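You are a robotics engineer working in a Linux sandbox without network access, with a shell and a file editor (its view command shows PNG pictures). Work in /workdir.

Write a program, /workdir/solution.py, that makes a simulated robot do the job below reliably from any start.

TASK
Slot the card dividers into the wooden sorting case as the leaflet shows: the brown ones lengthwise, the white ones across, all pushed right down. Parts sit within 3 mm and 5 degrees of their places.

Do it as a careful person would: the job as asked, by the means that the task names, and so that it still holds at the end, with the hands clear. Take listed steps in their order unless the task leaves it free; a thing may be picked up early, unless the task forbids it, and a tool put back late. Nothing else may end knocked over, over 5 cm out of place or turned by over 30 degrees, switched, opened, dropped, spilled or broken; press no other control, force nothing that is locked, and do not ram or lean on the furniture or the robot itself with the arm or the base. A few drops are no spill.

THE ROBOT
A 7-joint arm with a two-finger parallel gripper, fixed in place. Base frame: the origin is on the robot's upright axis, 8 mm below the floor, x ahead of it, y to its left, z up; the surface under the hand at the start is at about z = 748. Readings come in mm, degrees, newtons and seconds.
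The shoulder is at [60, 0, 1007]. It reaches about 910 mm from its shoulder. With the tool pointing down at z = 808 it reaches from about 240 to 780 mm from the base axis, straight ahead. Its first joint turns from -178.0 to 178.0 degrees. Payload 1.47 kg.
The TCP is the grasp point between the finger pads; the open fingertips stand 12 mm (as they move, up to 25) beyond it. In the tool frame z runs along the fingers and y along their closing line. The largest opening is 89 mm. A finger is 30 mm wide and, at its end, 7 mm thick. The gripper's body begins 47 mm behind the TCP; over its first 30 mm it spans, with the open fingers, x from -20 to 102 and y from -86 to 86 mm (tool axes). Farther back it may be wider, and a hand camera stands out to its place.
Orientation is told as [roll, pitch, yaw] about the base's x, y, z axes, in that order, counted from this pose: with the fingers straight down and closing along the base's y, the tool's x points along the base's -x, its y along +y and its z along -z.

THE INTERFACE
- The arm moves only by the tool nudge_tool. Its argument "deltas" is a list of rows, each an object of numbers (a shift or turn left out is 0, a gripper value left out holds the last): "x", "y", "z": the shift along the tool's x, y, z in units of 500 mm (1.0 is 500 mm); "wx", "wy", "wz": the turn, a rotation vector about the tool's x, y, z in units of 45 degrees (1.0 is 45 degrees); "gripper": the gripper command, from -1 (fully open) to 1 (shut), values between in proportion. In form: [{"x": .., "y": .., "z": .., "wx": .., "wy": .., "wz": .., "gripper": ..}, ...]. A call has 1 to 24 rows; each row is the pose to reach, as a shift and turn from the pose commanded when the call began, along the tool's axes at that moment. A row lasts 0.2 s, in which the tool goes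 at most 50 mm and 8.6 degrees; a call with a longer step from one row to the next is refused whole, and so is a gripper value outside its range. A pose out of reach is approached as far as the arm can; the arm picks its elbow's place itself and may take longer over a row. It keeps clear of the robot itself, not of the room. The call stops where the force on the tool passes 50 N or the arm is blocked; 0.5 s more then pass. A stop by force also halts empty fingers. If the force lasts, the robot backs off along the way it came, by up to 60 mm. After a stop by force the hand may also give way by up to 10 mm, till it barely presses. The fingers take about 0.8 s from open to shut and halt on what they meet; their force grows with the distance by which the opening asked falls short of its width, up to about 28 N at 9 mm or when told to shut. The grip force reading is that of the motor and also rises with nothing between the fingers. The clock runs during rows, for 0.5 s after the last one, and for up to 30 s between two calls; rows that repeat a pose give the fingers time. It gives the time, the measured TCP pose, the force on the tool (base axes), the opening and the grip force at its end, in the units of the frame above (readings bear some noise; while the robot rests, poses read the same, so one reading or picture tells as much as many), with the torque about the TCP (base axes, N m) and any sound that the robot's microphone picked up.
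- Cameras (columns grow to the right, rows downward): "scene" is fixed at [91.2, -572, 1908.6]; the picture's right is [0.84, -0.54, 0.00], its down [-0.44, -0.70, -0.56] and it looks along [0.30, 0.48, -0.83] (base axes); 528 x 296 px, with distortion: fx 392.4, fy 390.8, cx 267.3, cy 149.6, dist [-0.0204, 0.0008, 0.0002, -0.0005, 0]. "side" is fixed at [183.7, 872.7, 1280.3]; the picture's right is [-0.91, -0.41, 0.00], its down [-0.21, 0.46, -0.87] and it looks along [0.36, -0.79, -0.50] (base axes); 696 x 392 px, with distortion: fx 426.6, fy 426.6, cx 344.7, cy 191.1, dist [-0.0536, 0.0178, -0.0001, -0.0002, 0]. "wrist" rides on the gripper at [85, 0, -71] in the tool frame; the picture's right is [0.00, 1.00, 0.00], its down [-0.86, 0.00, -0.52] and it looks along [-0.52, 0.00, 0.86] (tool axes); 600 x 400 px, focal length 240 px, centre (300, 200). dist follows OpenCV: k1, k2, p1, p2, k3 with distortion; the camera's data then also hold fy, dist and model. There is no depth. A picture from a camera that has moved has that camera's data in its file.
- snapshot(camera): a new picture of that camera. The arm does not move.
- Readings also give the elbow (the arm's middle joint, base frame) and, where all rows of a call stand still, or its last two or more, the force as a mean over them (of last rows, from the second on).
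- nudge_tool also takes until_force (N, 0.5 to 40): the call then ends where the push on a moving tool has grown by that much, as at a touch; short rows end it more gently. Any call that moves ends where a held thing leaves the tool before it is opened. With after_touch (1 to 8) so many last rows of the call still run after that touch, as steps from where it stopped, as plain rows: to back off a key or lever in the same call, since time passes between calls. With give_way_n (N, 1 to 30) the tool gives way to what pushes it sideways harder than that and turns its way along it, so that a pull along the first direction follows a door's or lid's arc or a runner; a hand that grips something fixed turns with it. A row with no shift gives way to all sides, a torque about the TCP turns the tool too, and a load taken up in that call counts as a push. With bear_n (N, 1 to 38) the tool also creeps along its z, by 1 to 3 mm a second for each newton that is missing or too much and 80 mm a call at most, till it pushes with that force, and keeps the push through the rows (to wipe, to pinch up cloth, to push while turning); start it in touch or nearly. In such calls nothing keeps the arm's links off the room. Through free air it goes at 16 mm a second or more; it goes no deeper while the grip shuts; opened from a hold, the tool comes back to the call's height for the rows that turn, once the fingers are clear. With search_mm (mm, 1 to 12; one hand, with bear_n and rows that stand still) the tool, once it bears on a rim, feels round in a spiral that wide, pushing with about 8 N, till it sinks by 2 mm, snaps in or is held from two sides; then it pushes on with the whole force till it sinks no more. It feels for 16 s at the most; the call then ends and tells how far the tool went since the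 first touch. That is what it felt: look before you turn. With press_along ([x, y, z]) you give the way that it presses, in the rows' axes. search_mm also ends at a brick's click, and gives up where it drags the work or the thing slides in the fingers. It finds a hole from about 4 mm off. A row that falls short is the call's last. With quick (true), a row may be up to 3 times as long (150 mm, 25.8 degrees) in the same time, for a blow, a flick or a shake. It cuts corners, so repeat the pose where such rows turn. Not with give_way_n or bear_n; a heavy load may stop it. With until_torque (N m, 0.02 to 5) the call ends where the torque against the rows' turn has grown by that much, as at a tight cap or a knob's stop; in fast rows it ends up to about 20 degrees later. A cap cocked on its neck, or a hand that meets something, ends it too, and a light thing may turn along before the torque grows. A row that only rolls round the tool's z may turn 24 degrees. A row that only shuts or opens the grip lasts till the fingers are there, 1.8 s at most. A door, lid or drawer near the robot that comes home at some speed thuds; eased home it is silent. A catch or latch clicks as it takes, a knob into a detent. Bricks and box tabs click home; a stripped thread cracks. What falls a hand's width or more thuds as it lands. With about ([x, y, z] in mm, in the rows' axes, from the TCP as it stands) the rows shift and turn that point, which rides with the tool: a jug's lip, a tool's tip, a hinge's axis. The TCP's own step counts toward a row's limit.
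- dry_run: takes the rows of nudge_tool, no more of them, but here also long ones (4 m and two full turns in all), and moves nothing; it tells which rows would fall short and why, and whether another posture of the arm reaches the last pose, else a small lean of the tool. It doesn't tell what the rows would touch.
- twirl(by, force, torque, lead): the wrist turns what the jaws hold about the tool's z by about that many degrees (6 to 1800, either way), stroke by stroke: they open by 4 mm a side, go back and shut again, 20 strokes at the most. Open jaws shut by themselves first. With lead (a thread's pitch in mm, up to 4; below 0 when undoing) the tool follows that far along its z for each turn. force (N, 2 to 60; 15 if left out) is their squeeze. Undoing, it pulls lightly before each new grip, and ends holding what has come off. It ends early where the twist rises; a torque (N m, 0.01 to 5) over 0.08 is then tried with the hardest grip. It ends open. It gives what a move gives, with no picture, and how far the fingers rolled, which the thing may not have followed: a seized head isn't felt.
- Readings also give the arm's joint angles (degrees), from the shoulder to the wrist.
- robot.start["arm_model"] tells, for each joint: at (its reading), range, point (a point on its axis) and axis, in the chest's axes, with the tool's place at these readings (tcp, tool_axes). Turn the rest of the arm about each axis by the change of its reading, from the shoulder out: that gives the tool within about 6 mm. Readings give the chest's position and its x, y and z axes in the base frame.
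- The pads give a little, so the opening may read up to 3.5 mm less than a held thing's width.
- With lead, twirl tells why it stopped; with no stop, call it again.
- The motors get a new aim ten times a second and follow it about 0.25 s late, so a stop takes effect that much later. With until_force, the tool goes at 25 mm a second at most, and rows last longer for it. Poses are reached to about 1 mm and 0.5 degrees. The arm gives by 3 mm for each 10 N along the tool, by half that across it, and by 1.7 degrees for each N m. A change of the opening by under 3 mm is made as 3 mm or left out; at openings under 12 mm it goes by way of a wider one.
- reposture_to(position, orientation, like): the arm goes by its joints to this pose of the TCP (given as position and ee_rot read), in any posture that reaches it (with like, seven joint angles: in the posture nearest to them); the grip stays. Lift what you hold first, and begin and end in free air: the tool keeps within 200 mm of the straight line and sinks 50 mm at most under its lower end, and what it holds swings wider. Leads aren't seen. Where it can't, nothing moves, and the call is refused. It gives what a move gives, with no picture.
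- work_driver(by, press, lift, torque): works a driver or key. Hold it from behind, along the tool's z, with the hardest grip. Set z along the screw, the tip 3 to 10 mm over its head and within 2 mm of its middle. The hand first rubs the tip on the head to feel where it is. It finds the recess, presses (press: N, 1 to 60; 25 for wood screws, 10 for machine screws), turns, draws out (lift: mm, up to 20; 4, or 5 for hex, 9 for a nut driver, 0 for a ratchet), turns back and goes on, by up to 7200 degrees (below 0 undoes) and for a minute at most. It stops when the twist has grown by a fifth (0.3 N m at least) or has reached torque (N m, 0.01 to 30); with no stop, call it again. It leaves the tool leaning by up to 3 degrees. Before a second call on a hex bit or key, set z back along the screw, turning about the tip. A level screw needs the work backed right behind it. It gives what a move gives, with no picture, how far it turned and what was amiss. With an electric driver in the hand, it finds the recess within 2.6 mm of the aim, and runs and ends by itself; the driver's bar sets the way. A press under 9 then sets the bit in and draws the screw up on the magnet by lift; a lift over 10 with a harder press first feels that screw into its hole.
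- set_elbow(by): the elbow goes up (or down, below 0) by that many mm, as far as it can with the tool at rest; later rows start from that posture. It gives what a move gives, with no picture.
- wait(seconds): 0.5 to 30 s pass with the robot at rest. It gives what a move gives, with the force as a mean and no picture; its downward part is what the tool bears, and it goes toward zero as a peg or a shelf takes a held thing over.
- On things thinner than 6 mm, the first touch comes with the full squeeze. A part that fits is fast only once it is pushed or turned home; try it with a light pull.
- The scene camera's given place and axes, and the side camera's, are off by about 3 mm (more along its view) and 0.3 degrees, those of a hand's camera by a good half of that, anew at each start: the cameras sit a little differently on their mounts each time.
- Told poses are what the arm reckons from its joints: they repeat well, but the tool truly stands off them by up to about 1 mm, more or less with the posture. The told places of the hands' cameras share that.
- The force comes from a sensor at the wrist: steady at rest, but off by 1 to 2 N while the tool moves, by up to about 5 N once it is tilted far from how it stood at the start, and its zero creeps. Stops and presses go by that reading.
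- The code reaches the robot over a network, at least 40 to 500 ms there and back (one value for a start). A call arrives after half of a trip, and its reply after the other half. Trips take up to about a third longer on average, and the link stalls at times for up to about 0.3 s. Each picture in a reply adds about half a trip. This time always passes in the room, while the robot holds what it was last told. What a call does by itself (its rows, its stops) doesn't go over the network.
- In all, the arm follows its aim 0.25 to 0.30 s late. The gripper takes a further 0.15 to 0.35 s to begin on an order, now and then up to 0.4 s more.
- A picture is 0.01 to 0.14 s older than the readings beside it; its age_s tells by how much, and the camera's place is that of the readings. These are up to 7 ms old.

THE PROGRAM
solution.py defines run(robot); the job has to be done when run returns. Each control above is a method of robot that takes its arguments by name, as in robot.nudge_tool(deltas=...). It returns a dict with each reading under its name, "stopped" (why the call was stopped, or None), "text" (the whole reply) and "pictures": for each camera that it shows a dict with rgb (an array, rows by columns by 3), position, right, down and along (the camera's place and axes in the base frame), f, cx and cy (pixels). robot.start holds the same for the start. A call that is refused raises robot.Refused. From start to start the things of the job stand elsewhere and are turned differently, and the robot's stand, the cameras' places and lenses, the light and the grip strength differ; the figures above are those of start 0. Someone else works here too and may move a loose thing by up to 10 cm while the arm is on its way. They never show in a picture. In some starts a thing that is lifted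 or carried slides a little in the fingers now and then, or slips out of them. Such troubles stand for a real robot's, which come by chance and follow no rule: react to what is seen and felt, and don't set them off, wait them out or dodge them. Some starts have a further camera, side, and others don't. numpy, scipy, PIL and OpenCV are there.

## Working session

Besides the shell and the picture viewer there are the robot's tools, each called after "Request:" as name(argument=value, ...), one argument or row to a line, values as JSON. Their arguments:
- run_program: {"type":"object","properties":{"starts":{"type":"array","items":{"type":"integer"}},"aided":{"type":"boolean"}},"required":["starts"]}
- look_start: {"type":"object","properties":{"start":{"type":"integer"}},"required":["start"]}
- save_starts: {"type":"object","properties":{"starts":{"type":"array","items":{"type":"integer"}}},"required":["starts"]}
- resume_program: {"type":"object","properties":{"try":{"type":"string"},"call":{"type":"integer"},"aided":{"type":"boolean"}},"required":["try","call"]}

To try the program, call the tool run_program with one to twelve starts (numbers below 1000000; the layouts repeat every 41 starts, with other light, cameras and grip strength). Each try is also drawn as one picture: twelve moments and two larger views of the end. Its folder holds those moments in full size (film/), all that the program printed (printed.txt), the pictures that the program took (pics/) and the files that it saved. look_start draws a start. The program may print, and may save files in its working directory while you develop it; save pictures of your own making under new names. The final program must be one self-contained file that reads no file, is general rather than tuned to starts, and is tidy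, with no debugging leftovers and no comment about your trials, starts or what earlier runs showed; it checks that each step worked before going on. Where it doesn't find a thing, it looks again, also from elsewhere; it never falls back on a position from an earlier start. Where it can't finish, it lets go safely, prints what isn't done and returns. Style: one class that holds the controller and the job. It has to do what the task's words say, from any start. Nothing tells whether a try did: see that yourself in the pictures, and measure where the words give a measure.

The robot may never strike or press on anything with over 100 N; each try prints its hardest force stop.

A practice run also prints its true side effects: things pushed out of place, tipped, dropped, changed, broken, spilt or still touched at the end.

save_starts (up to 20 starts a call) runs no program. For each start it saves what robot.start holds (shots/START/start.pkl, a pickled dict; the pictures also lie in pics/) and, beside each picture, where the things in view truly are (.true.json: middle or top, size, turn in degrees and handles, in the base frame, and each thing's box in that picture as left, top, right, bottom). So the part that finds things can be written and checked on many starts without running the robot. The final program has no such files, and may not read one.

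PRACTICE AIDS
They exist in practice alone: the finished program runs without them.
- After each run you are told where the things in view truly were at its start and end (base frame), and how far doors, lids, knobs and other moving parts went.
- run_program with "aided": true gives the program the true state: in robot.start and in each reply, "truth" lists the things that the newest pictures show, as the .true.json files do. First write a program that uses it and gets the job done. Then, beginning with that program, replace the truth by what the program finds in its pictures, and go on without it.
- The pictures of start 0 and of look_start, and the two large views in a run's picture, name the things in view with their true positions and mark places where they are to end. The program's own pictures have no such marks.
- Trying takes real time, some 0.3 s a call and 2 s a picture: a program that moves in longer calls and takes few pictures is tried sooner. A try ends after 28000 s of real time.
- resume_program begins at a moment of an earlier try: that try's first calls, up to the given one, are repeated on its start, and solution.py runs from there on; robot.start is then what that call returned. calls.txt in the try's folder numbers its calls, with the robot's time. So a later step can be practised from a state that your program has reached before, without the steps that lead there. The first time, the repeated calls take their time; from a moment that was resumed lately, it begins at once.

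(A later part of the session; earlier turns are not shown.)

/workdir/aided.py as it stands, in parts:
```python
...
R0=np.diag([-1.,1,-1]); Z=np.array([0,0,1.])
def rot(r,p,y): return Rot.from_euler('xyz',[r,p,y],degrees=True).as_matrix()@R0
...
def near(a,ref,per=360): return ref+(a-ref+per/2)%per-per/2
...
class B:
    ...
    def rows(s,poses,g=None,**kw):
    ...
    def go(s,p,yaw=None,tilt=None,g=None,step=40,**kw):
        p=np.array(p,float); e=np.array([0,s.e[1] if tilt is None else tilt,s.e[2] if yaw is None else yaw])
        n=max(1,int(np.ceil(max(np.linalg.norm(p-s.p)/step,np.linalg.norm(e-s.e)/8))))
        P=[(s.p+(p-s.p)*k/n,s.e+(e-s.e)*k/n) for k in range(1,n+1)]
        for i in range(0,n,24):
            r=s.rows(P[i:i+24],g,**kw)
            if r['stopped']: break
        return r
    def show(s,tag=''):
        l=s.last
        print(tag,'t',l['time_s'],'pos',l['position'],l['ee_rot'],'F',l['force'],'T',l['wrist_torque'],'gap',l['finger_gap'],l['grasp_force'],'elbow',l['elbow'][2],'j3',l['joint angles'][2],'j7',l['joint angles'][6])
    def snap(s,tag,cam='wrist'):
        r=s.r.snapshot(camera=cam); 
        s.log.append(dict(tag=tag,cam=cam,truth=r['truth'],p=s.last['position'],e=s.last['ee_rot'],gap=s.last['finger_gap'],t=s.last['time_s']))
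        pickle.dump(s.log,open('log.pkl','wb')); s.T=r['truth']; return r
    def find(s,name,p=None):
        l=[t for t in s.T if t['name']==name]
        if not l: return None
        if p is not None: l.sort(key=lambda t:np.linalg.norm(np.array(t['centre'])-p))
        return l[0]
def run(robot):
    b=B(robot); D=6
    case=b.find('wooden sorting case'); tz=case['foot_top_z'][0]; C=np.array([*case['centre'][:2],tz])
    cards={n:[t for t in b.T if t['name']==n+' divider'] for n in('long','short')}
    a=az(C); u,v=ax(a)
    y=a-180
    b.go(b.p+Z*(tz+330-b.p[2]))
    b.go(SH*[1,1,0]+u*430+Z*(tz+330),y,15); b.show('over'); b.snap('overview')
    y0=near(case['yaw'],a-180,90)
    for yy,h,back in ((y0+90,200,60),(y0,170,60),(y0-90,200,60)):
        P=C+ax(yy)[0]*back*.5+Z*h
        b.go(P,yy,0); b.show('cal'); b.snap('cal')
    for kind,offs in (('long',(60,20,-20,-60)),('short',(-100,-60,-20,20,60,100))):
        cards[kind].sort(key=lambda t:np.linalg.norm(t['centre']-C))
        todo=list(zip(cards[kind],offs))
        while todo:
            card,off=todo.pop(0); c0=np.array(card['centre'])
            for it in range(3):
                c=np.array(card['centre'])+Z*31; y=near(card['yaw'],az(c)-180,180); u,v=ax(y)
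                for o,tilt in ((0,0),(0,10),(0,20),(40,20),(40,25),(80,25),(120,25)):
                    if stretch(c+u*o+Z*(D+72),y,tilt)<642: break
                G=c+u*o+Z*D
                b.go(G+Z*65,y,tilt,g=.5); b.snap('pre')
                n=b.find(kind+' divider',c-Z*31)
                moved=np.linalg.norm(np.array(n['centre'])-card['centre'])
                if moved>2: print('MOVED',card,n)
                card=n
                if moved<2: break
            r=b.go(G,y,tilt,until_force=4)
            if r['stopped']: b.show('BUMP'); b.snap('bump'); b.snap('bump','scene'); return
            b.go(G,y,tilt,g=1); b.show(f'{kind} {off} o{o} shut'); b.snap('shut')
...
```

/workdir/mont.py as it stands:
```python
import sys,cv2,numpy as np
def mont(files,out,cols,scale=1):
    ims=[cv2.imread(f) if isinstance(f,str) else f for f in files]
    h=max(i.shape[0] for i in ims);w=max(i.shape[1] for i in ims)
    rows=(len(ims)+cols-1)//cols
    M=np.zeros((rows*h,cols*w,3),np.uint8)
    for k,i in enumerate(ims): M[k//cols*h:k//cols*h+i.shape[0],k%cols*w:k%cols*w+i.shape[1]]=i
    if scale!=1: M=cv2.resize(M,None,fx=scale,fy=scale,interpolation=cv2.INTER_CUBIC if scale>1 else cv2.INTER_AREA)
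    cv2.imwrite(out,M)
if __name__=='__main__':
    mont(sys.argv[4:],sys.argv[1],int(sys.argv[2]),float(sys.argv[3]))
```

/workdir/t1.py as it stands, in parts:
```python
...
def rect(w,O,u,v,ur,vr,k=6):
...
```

View /workdir/m1.png

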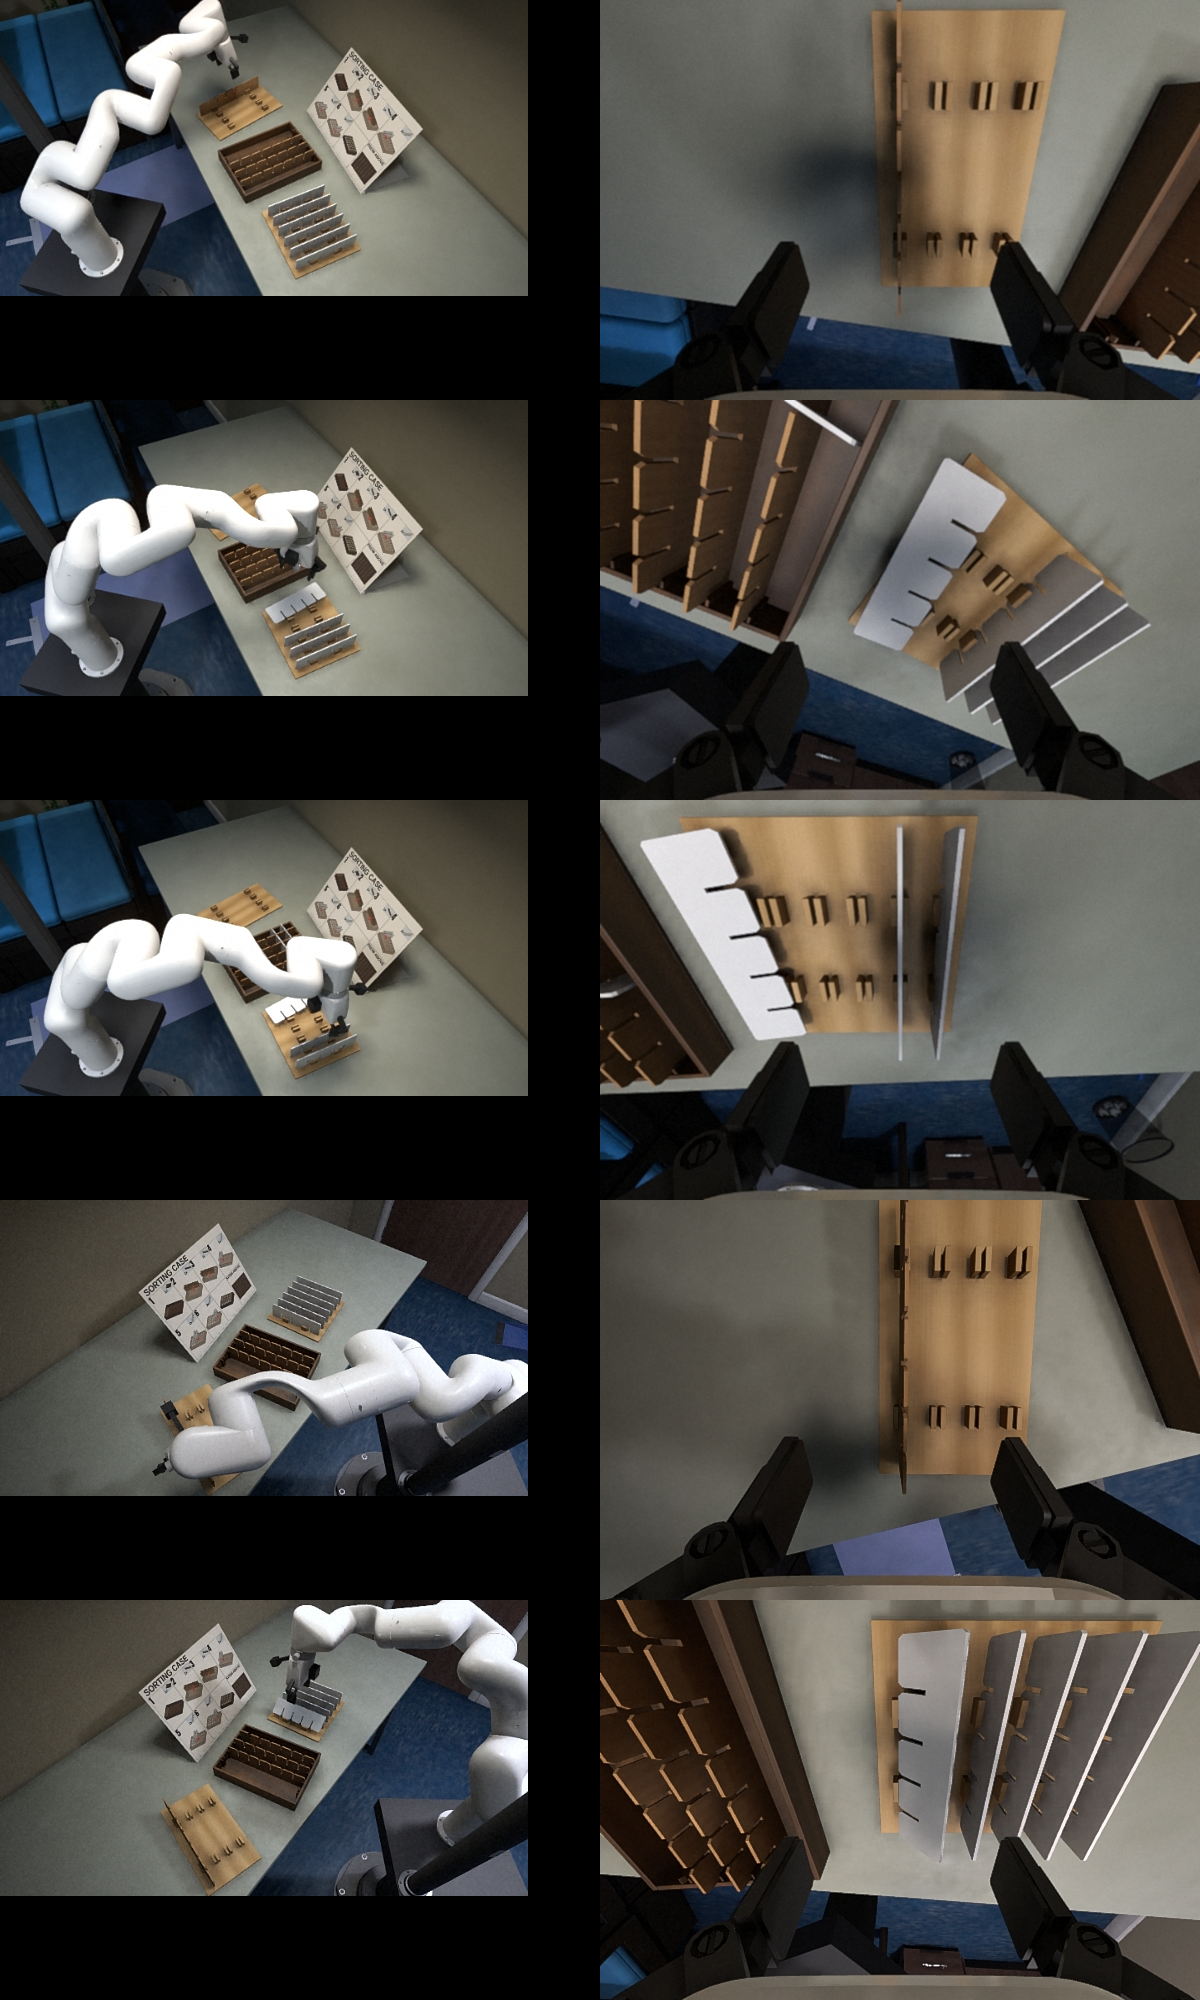

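```bash
cd /workdir; sed -e 's/b=B(robot); D=6/b=B(robot); D=-14/' -e 's/b.go(G+Z\*65,y,tilt/b.go(G+Z*85,y,tilt/g' -e 's/Z\*(D+72)/Z*(D+85)/' -e 's/G+Z\*72/G+Z*82/g' -e 's/(0,20),(40,20),(40,25),(80,25),(120,25)/(40,10),(40,18),(80,18),(120,18)/' aided.py > solution.py
```

```text
(no output)
```

Request:
run_program(
  starts=[5,7],
  aided=true,
)

```text
start 5: the program ran to its end; ended at 226 s after 149 calls; force stops 0; side effects: st short5 on the floor; picture: runs/008_start5/film.png
truly, at the start (base frame, mm): wooden sorting case middle [465.0, 452.0, 765.0], turned -138.0 degrees; long divider middle [245.0, 721.0, 779.0], turned 51.0 degrees; long divider middle [276.0, 696.0, 779.0], turned 51.0 degrees; long divider middle [307.0, 671.0, 779.0], turned 51.0 degrees; long divider middle [338.0, 647.0, 779.0], turned 51.0 degrees; short divider middle [587.0, 301.0, 779.0], turned 37.0 degrees; short divider middle [610.0, 271.0, 779.0], turned 37.0 degrees; short divider middle [633.0, 241.0, 779.0], turned 37.0 degrees; short divider middle [656.0, 211.0, 779.0], turned 37.0 degrees; short divider middle [679.0, 181.0, 779.0], turned 37.0 degrees; short divider middle [703.0, 150.0, 779.0], turned 37.0 degrees
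truly, at the end (base frame, mm): wooden sorting case middle [157.0, 780.0, 765.0], turned 155.0 degrees; long divider middle [183.0, 835.0, 777.0], turned -25.0 degrees; long divider middle [166.0, 799.0, 777.0], turned -25.0 degrees; long divider middle [148.0, 763.0, 777.0], turned -25.0 degrees; long divider middle [131.0, 726.0, 777.0], turned -25.0 degrees; short divider middle [248.0, 738.0, 777.0], turned 65.0 degrees; short divider middle [211.0, 755.0, 777.0], turned 65.0 degrees; short divider middle [175.0, 772.0, 777.0], turned 65.0 degrees; short divider middle [139.0, 789.0, 777.0], turned 64.0 degrees; short divider middle [102.0, 806.0, 777.0], turned 64.0 degrees; short divider middle [-208.0, 447.0, 3.0], turned -152.0 degrees; long divider rack middle [289.0, 931.0, 754.0], turned -115.0 degrees

start 7: the program ran to its end; ended at 229 s after 156 calls; force stops 0; side effects: none; picture: runs/008_start7/film.png
truly, at the start (base frame, mm): wooden sorting case middle [267.0, 572.0, 762.0], turned -115.0 degrees; long divider middle [-8.0, 787.0, 776.0], turned 38.0 degrees; long divider middle [16.0, 756.0, 776.0], turned 38.0 degrees; long divider middle [40.0, 724.0, 776.0], turned 38.0 degrees; long divider middle [65.0, 692.0, 776.0], turned 38.0 degrees; short divider middle [461.0, 476.0, 776.0], turned 60.0 degrees; short divider middle [494.0, 458.0, 776.0], turned 60.0 degrees; short divider middle [527.0, 439.0, 776.0], turned 60.0 degrees; short divider middle [560.0, 420.0, 776.0], turned 60.0 degrees; short divider middle [593.0, 401.0, 776.0], turned 60.0 degrees; short divider middle [626.0, 382.0, 776.0], turned 60.0 degrees; short divider rack middle [544.0, 429.0, 751.0], turned -30.0 degrees
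truly, at the end (base frame, mm): wooden sorting case middle [-47.0, 723.0, 762.0], turned -108.0 degrees; long divider middle [-105.0, 741.0, 774.0], turned 72.0 degrees; long divider middle [-67.0, 729.0, 774.0], turned 72.0 degrees; long divider middle [-29.0, 717.0, 774.0], turned 72.0 degrees; long divider middle [9.0, 704.0, 774.0], turned 72.0 degrees; short divider middle [-17.0, 818.0, 774.0], turned 162.0 degrees; short divider middle [101.0, 705.0, 775.0], turned 91.0 degrees; short divider middle [40.0, 739.0, 803.0], turned 139.0 degrees; short divider middle [413.0, 476.0, 744.0], turned 64.0 degrees; short divider middle [-66.0, 666.0, 774.0], turned 162.0 degrees; short divider middle [-79.0, 627.0, 774.0], turned 162.0 degrees; long divider rack middle [-203.0, 864.0, 751.0], turned -18.0 degrees
```

```bash
cd /workdir; for s in 5 7; do echo == $s; grep -vE "placed|^cal|^over" runs/008_start$s/printed.txt | sed 's/ elbow.*//' | cut -c1-170 | head -22; done; python3 -c "
import cv2
i=cv2.imread('runs/008_start5/film.png'); cv2.imwrite('m1.png',i[:600])"
```

```text
== 5
[71.9, -11.3, 2.2, 108.4, 0.5, 82.7, -106.1] [0.1 0.  0.1]
long 60 o0 shut t 24.2 pos [337.7, 647.2, 795.7] [-0.1, 0.0, -128.9] F [-0.2, 0.1, 0.1] T [-0.02, -0.02, 0.05] gap 2.7 24.9
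   inhand [ -0.    0.4 -16.7   0. ] [ -0.2  -0.3 -16.4   0. ] [ -0.4   0.3 -16.8   0. ] 
   in -0.5 t 33.6 pos [504.9, 407.9, 793.5] [0.0, 0.0, -137.9] F [0.0, 0.2, 0.1] T [0.11, -0.04, -0.06] gap 2.7 25.1
long 20 o0 shut t 44.9 pos [307.6, 670.9, 796.2] [0.0, 10.0, -129.1] F [-0.1, 0.0, 0.0] T [0.02, 0.01, 0.03] gap 2.7 25.0
   inhand [  0.4   0.9 -17.2   0. ] [  0.3   0.4 -20.1   3. ] [  0.7   0.7 -19.3   3. ] SLID
   in 1.8 t 53.8 pos [479.1, 438.5, 795.8] [0.0, 9.5, -138.0] F [0.1, 0.0, -0.1] T [0.02, 0.04, 0.0] gap 2.7 24.9
long -20 o0 shut t 65.6 pos [275.5, 696.3, 795.9] [-0.1, 9.9, -129.1] F [0.3, 0.0, -0.1] T [-0.02, 0.02, 0.03] gap 2.7 24.9
   inhand [ -0.7   1.4 -16.9   0. ] [ -0.4   0.8 -17.6   0. ] [ -0.7   0.3 -21.4   1. ] SLID
   in 3.6 t 74.1 pos [452.2, 467.8, 797.6] [0.1, 10.0, -137.9] F [0.2, 0.0, 0.8] T [-0.02, 0.14, -0.02] gap 3.2 24.5
long -60 o0 shut t 86.9 pos [244.7, 720.5, 796.0] [-0.2, 10.1, -129.0] F [0.0, 0.1, 0.2] T [0.02, 0.01, 0.02] gap 2.7 24.9
   inhand [ -1.2   0.7 -17.    0. ] [ -1.2   0.6 -17.3   0. ] [ -0.7   1.3 -24.9   1. ] SLID
   in 7.0 t 95.5 pos [425.1, 497.1, 801.0] [0.1, 10.0, -137.9] F [0.1, -0.3, 0.5] T [0.08, -0.01, 0.01] gap 2.7 25.6
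short -100 o0 shut t 107.7 pos [587.8, 300.2, 795.7] [-0.1, 0.1, -143.2] F [0.2, 0.0, 0.2] T [0.0, 0.05, 0.0] gap 2.7 24.6
   inhand [ -0.    0.3 -16.7   0. ] [ -0.6   0.5 -16.8   0. ] [ -0.5  -0.5 -17.1   0. ] 
   in -0.4 t 117.2 pos [540.9, 518.9, 793.6] [-0.1, 0.0, -48.0] F [-0.2, 0.0, 0.5] T [-0.02, -0.02, 0.0] gap 2.7 25.5
short -60 o0 shut t 129.7 pos [609.8, 270.7, 796.2] [-0.1, 0.2, -143.1] F [0.0, -0.2, 0.0] T [0.03, 0.01, 0.0] gap 2.7 24.9
   inhand [ -1.1   0.5 -17.2   0. ] [ -0.6   1.1 -17.1   1. ] [ -0.6  -0.1 -17.6   0. ] 
   in 0.1 t 139.2 pos [511.2, 491.8, 794.1] [0.2, 0.0, -47.8] F [0.0, -0.1, 0.5] T [0.02, 0.01, 0.01] gap 2.7 24.7
short -20 o0 shut t 150.2 pos [633.6, 240.8, 796.4] [0.3, -0.3, -142.9] F [-0.2, -0.1, 0.1] T [0.03, -0.02, 0.01] gap 2.7 24.9
   inhand [  0.2   0.9 -17.4   0. ] [ -0.1   0.7 -18.1   0. ] [  0.2  -0.6 -18.4   0. ] 
   in 0.7 t 159.6 pos [481.5, 465.8, 794.7] [0.1, -0.1, -48.1] F [-0.1, -0.1, 0.4] T [-0.03, -0.01, -0.01] gap 2.7 25.6
== 7
[37.9, -2.2, 0.6, 105.1, 0.1, 77.1, -141.4] [ 0.   0.1 -0.1]
long 60 o0 shut t 23.3 pos [64.5, 691.7, 793.5] [-0.1, 0.2, -141.9] F [1.2, -0.5, 2.1] T [-0.3, 0.18, -0.05] gap 3.2 24.8
   inhand [ -0.4  -1.3 -17.5   0. ] [ -0.9  -1.  -17.    0. ] [ -1.1  -1.1 -20.5   0. ] SLID
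   in 45.1 t 30.5 pos [321.4, 546.8, 836.1] [-0.1, -0.1, -115.2] F [-0.3, 0.0, -0.2] T [0.01, -0.03, 0.0] gap 2.8 25.0
long 20 o0 shut t 41.1 pos [40.5, 724.0, 793.6] [-0.1, 9.9, -141.9] F [-0.2, 0.2, 0.1] T [-0.03, -0.03, 0.0] gap 2.8 24.7
   inhand [ -0.2  -1.1 -17.6   0. ] [ -1.1  -0.7 -16.9   0. ] [ -1.2  -0.9 -21.5   1. ] SLID
   in 42.7 t 49.1 pos [284.4, 564.3, 833.7] [0.0, 10.1, -115.1] F [-0.2, -0.1, -0.2] T [-0.01, -0.06, 0.04] gap 3.2 25.5
long -20 o40 shut t 62.1 pos [-15.2, 730.7, 793.5] [-0.1, 18.0, -141.9] F [-0.6, 0.2, 0.4] T [0.01, -0.08, -0.04] gap 2.8 25.6
   inhand [-40.2  -0.7 -17.5   0. ] [-40.   -0.1 -17.3   0. ] [-41.4  -0.7 -17.6   0. ] 
   in 39.6 t 70.2 pos [232.7, 546.1, 830.6] [0.2, 18.0, -115.0] F [-0.1, 0.1, -0.2] T [0.0, -0.02, 0.01] gap 2.8 25.4
long -60 o120 shut t 81.4 pos [-102.8, 712.9, 793.1] [0.0, 17.9, -142.1] F [-0.4, 0.5, 0.1] T [-0.03, -0.02, 0.05] gap 2.8 24.8
   inhand [-119.5   -0.6  -17.1    0. ] [-120.1   -1.1  -15.7    0. ] [-120.6   -1.3  -16.5    0. ] 
   in 4.2 t 91.1 pos [163.4, 491.4, 795.2] [0.0, 18.0, -115.1] F [0.4, -0.4, 0.3] T [0.03, -0.06, -0.2] gap 3.2 25.2
short -100 o0 shut t 102.4 pos [461.2, 476.2, 792.6] [0.0, 0.1, -119.9] F [-0.4, -0.1, 0.1] T [0.01, -0.06, 0.02] gap 2.8 24.9
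   inhand [ -0.6  -0.6 -16.6   0. ] [ -0.4  -0.2 -16.6   0. ] [ -0.4   0.6 -16.5   0. ] 
   in -0.4 t 112.1 pos [311.0, 664.4, 790.6] [-0.1, 0.0, -24.8] F [-0.1, -0.1, 0.4] T [-0.01, -0.03, 0.01] gap 2.8 24.7
short -60 o0 shut t 123.5 pos [493.8, 458.0, 793.1] [0.1, 0.2, -120.2] F [-0.1, 0.2, 0.2] T [-0.02, -0.01, 0.01] gap 2.8 24.9
MOVED {'name': 'wooden sorting case', 'centre': [268.0, 574.0, 762.0], 'size': [294.0, 214.0, 50.0], 'yaw': -115.0, 'tilt': 0, 'foot_top_z': [737.0, 787.0]} {'name': 'woo
MOVED {'name': 'wooden sorting case', 'centre': [148.0, 573.0, 762.0], 'size': [294.0, 214.0, 50.0], 'yaw': -89.0, 'tilt': 0, 'foot_top_z': [737.0, 787.0]} {'name': 'wood
   >> 136.8 out of reach, approached as far as the arm can: row 13 (row 13: the arm is stretched; short by 6.0 mm and 4.0 degrees)
MOVED {'name': 'wooden sorting case', 'centre': [26.0, 707.0, 762.0], 'size': [294.0, 214.0, 50.0], 'yaw': -119.0, 'tilt': 0, 'foot_top_z': [737.0, 787.0]} {'name': 'wood
   inhand [  0.4  -0.7 -17.1   0. ] [  0.9  -0.4 -46.5   0. ] [  1.8   0.3 -46.3   4. ] SLID
```

View /workdir/m1.png

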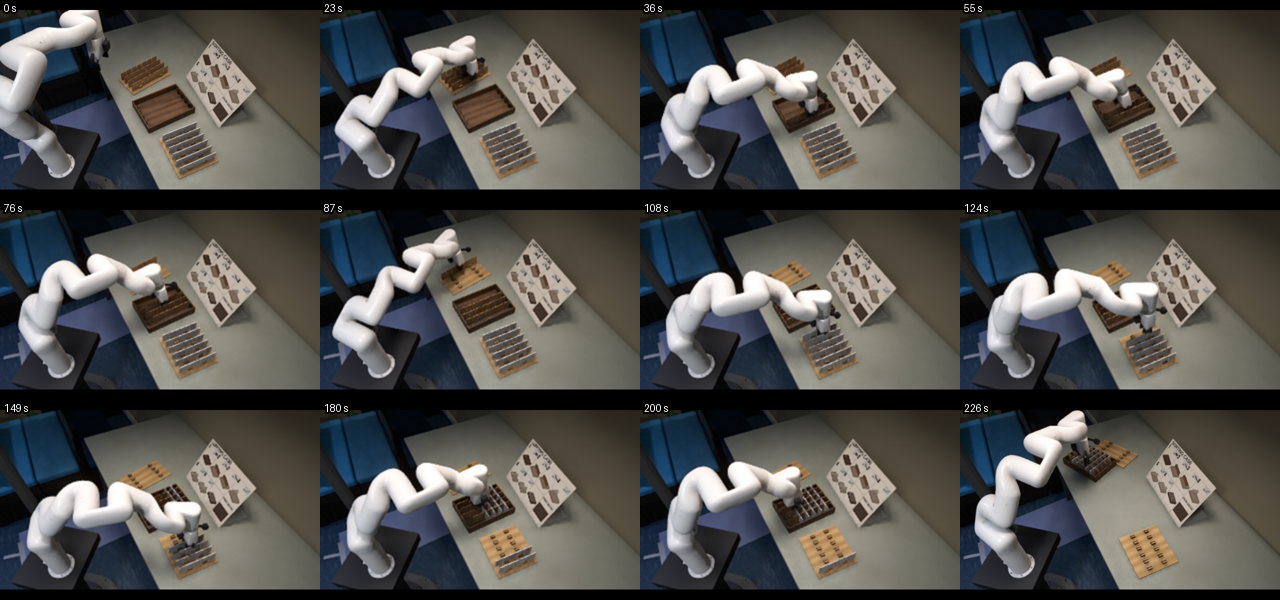

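```bash
cd /workdir; for s in 5 7; do echo == $s; grep -E "inhand|LOST|left the" runs/008_start$s/printed.txt | sed 's/ elbow.*//' | cut -c1-170 | tail -n +6; done; python3 - <<'E'
import pickle,glob
from mont import mont
L=pickle.load(open(f'runs/008_start7/log.pkl','rb'))
P=[f for f in sorted(glob.glob(f'runs/008_start7/pics/*.png')) if '/000_' not in f]
fs=[p for l,p in zip(L,P) if l['tag'] in('shut','lifted','over')]
mont(fs[0:3]+fs[-0:0]+[p for l,p in zip(L,P) if l['tag'] in('shut','lifted','over') and 123<l['t']<132][:3],'m1.png',3,.8)
E
```

```text
== 5
   inhand [ -1.1   0.5 -17.2   0. ] [ -0.6   1.1 -17.1   1. ] [ -0.6  -0.1 -17.6   0. ] 
   inhand [  0.2   0.9 -17.4   0. ] [ -0.1   0.7 -18.1   0. ] [  0.2  -0.6 -18.4   0. ] 
   inhand [ -0.2   0.1 -17.1   0. ] [ -0.6   0.4 -17.7   0. ] [ -0.8  -1.2 -17.6   0. ] 
   inhand [  0.2  -0.  -17.4   0. ] [  0.9   0.5 -17.6   0. ] [ -0.4  -0.9 -22.1   0. ] SLID
   inhand [ -0.3   0.6 -17.8   0. ] [  0.4   0.5 -48.2   1. ] [  1.3   0.1 -49.5   2. ] SLID
== 7
   inhand [  0.4  -0.7 -17.1   0. ] [  0.9  -0.4 -46.5   0. ] [  1.8   0.3 -46.3   4. ] SLID
   inhand [ -0.5  -0.5 -17.3   0. ] [ -1.   -0.2 -17.    0. ] [  0.3   0.8 -17.5   0. ] 
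   >> 174.1 stopped in row 6: the held thing left the tool; the commanded pose is now the measured one
LOST t 174.1 pos [367.6, 509.3, 873.7] [0.2, -0.2, -87.9] F [0.2, 0.0, 0.3] T [-0.01, 0.01, 0.01] gap 0.0 22.7
LOST [560. 420. 776.] {'name': 'short divider', 'centre': [413.0, 476.0, 744.0], 'size': [197.0, 3.0, 62.0], 'yaw': 64.0, 'tilt': 99, 'foot_top_z': [737.0, 751.0]}
   inhand [  0.1  -0.2 -16.2   0. ] [  0.   -0.4 -16.3   0. ] [ -0.3  -0.1 -16.1   0. ] 
   inhand [ -0.2  -0.8 -17.4   0. ] [  0.    0.  -17.2   0. ] [ -0.6  -0.1 -20.2   0. ] SLID
```

View /workdir/m1.png

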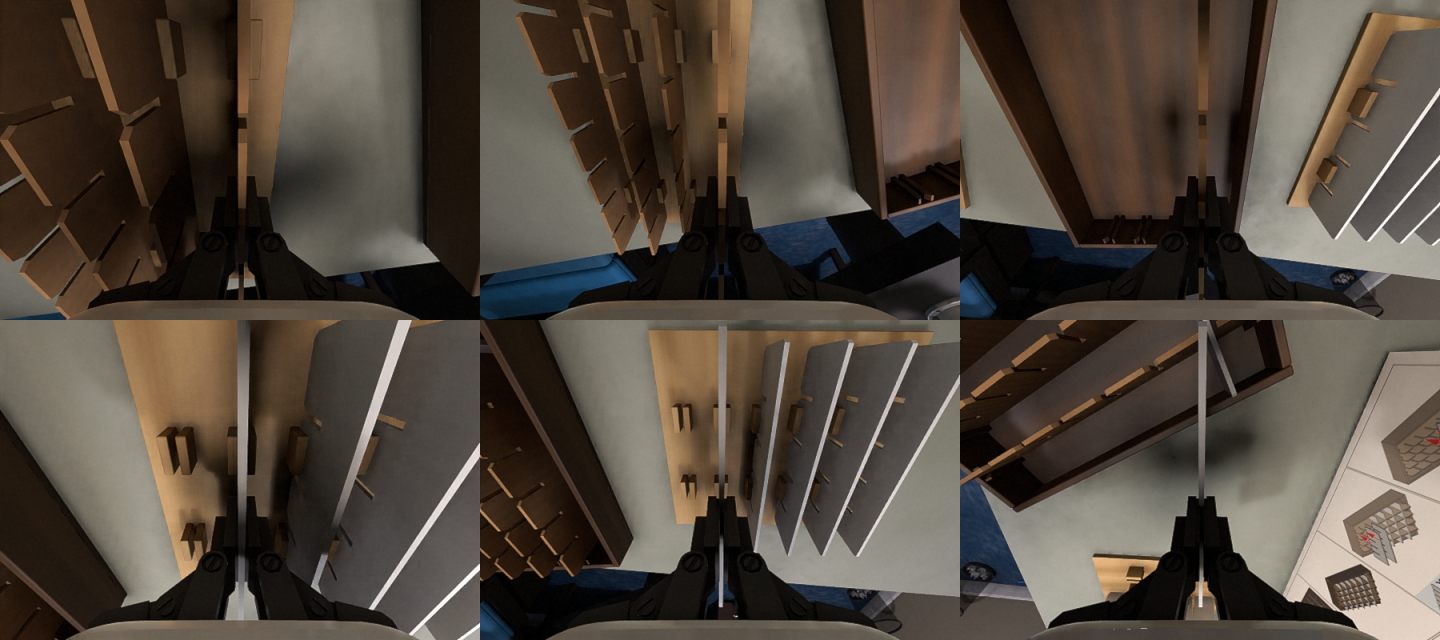

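```bash
cd /workdir
python3 - <<'E'
t=open('aided.py').read()
t=t[:t.index('def run(robot)')]
open('base2.py','w').write(t)
t+='''
def run(robot):
    b=B(robot)
    P=np.array([295,626,1089.])
    b.go([330,500,1080],-66,0); b.go(P,-66,30)
    for g in (89,62,30,14,3):
        b.go(P,-66,30,g=1-g/44.5); b.show(); b.snap('g','side')
    e=Rot.from_matrix(rot(0,30,-66)@Rot.from_euler('z',90,degrees=True).as_matrix()@R0).as_euler('xyz',degrees=True)
    e0=b.e.copy(); b.rows([(P,e0+(e-e0)*k/16) for k in range(1,17)]); b.show(); b.snap('g','side')
    b.go([450,0,950],-169,0,g=1-14/44.5)
    S=np.array([486,-79,818.]); b.go(S+Z*40); b.go(S-Z*40,until_force=3); b.show('deepest')
    b.go(S-Z*20); b.go(S-Z*20,g=1); b.go(S+Z*90); Q=np.array([480,-420,748.]); b.go(Q+Z*160,-180); b.go(Q+Z*45)
    b.rows([(b.p,np.array([k*7.,0,-180])) for k in range(1,5)]); b.go(b.p+Z*1); 
    b.rows([(b.p,np.array([k*7.,0,-180])) for k in range(1,5)]); b.rows([(b.p,b.e)],g=.3); b.rows([(b.p-rot(*b.e)[:,2]*k*15,b.e) for k in range(1,6)])
    b.go(Q+Z*150,-180,0,g=1-78/44.5); b.snap('flat'); t=b.find('short divider',Q); print(t)
    c=np.array(t['centre']); y=near(t['yaw'],-180,180)
    b.go(c+Z*40,y); b.go(c+Z*5,y,until_force=3); b.show('touch')
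    z=b.p[2]
    b.go([*c[:2],z+5],y,g=1-66/44.5);  b.go(c+Z*5,y,until_force=3); b.show('touch66'); z=b.p[2]
    b.go([*c[:2],z+1.8],y); b.go(b.p,g=1-61/44.5); b.show('pinch')
    b.go(b.p+Z*50); b.show(); b.snap('pinched'); print(b.find('short divider',Q))
    b.go(b.p-Z*50); b.go(b.p,g=-.8); b.go(b.p+Z*80); b.snap('x');  print(b.find('short divider',Q)); print(' '*2500)
'''
open('solution.py','w').write(t)
E
```

```text
(no output)
```

Request:
run_program(
  starts=[0],
  aided=true,
)

```text
start 0: the program ran to its end; ended at 53 s after 41 calls; force stops 0; side effects: none; picture: runs/009_start0/film.png
truly, at the start (base frame, mm): wooden sorting case middle [501.0, 130.0, 773.0], turned -5.0 degrees; long divider middle [504.0, 484.0, 787.0], turned -5.0 degrees; long divider middle [500.0, 445.0, 787.0], turned -5.0 degrees; long divider middle [497.0, 405.0, 787.0], turned -5.0 degrees; long divider middle [494.0, 365.0, 787.0], turned -5.0 degrees; short divider middle [486.0, -79.0, 787.0], turned 11.0 degrees; short divider middle [494.0, -116.0, 787.0], turned 11.0 degrees; short divider middle [501.0, -153.0, 787.0], turned 11.0 degrees; short divider middle [509.0, -190.0, 787.0], turned 11.0 degrees; short divider middle [516.0, -228.0, 787.0], turned 11.0 degrees; short divider middle [524.0, -265.0, 787.0], turned 11.0 degrees; long divider rack middle [499.0, 425.0, 762.0], turned -95.0 degrees; divider leaflet middle [805.0, 93.0, 881.0], turned -90.0 degrees
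truly, at the end (base frame, mm): wooden sorting case middle [501.0, 130.0, 773.0], turned -5.0 degrees; long divider middle [504.0, 484.0, 787.0], turned -5.0 degrees; long divider middle [500.0, 445.0, 787.0], turned -5.0 degrees; long divider middle [497.0, 405.0, 787.0], turned -5.0 degrees; long divider middle [494.0, 365.0, 787.0], turned -5.0 degrees; short divider middle [480.0, -412.0, 749.0], turned 0.0 degrees; short divider middle [494.0, -115.0, 787.0], turned 11.0 degrees; short divider middle [501.0, -152.0, 787.0], turned 11.0 degrees; short divider middle [509.0, -190.0, 787.0], turned 11.0 degrees; short divider middle [516.0, -227.0, 787.0], turned 11.0 degrees; short divider middle [524.0, -264.0, 787.0], turned 11.0 degrees; short divider rack middle [505.0, -171.0, 762.0], turned -79.0 degrees
```

```bash
cd /workdir; sed 's/ elbow.*//' runs/009_start0/printed.txt | cut -c1-170 | tail -n +6 | grep -v '^ *$'; cat > t2.py <<'E'
import pickle,glob,json,cv2,numpy as np
from base2 import rot
from mont import mont
exec(open('t1.py').read().split("def rect")[1].split("def ax")[0].join(["def rect",""]))
L=pickle.load(open(f'runs/009_start0/log.pkl','rb'))
P=[f for f in sorted(glob.glob(f'runs/009_start0/pics/*.png')) if '/000_' not in f]
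ims=[]
for i,(l,p) in enumerate(list(zip(L,P))[:6]):
    w={k:np.array(v) for k,v in json.load(open(p[:-3]+'json')).items()}; w['rgb']=cv2.imread(p)[...,::-1]
    R=rot(*l['e'])
    ims.append(rect(w,np.array(l['p']),R[:,1] if i<5 else R[:,0],R[:,2],(-100,100) if i<5 else (-70,130),(-140,40),3))
mont(ims,'m1.png',3)
E
python3 t2.py
```

```text
 t 10.8 pos [295.2, 625.4, 1089.4] [-0.2, 30.4, -66.1] F [0.1, -1.1, -0.1] T [0.15, 0.01, -0.03] gap 2.0 0.0
 t 14.9 pos [294.9, 625.6, 1089.0] [-29.8, -0.2, -156.1] F [0.1, -0.8, 0.1] T [0.11, 0.01, -0.02] gap 2.0 0.1
deepest t 24.4 pos [486.7, -79.6, 787.0] [0.2, 0.1, -169.1] F [-0.6, 0.1, 1.6] T [-0.08, -0.04, -0.03] gap 14.0 0.1
{'name': 'short divider', 'centre': [480.0, -413.0, 749.0], 'size': [197.0, 3.0, 62.0], 'yaw': 0.0, 'tilt': 90, 'foot_top_z': [748.0, 751.0]}
touch t 44.1 pos [479.7, -412.7, 763.7] [0.0, -0.1, -179.9] F [0.1, 0.0, 0.4] T [0.01, 0.04, 0.0] gap 78.0 0.4
touch66 t 46.6 pos [480.3, -412.9, 767.1] [0.0, -0.1, -179.9] F [-0.1, 0.0, 0.9] T [0.03, 0.03, 0.0] gap 66.0 0.7
pinch t 48.4 pos [479.8, -413.6, 768.9] [0.0, -0.1, -179.9] F [0.2, -0.2, 0.5] T [0.04, 0.04, -0.02] gap 62.0 1.8
 t 49.4 pos [479.3, -412.3, 818.3] [0.0, -0.1, -179.9] F [0.3, 0.3, -0.6] T [-0.03, 0.04, 0.0] gap 62.0 1.1
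{'name': 'short divider', 'centre': [480.0, -412.0, 799.0], 'size': [197.0, 3.0, 62.0], 'yaw': 0.0, 'tilt': 90, 'foot_top_z': [797.0, 800.0]}
{'name': 'short divider', 'centre': [480.0, -412.0, 749.0], 'size': [197.0, 3.0, 62.0], 'yaw': 0.0, 'tilt': 90, 'foot_top_z': [748.0, 751.0]}
```

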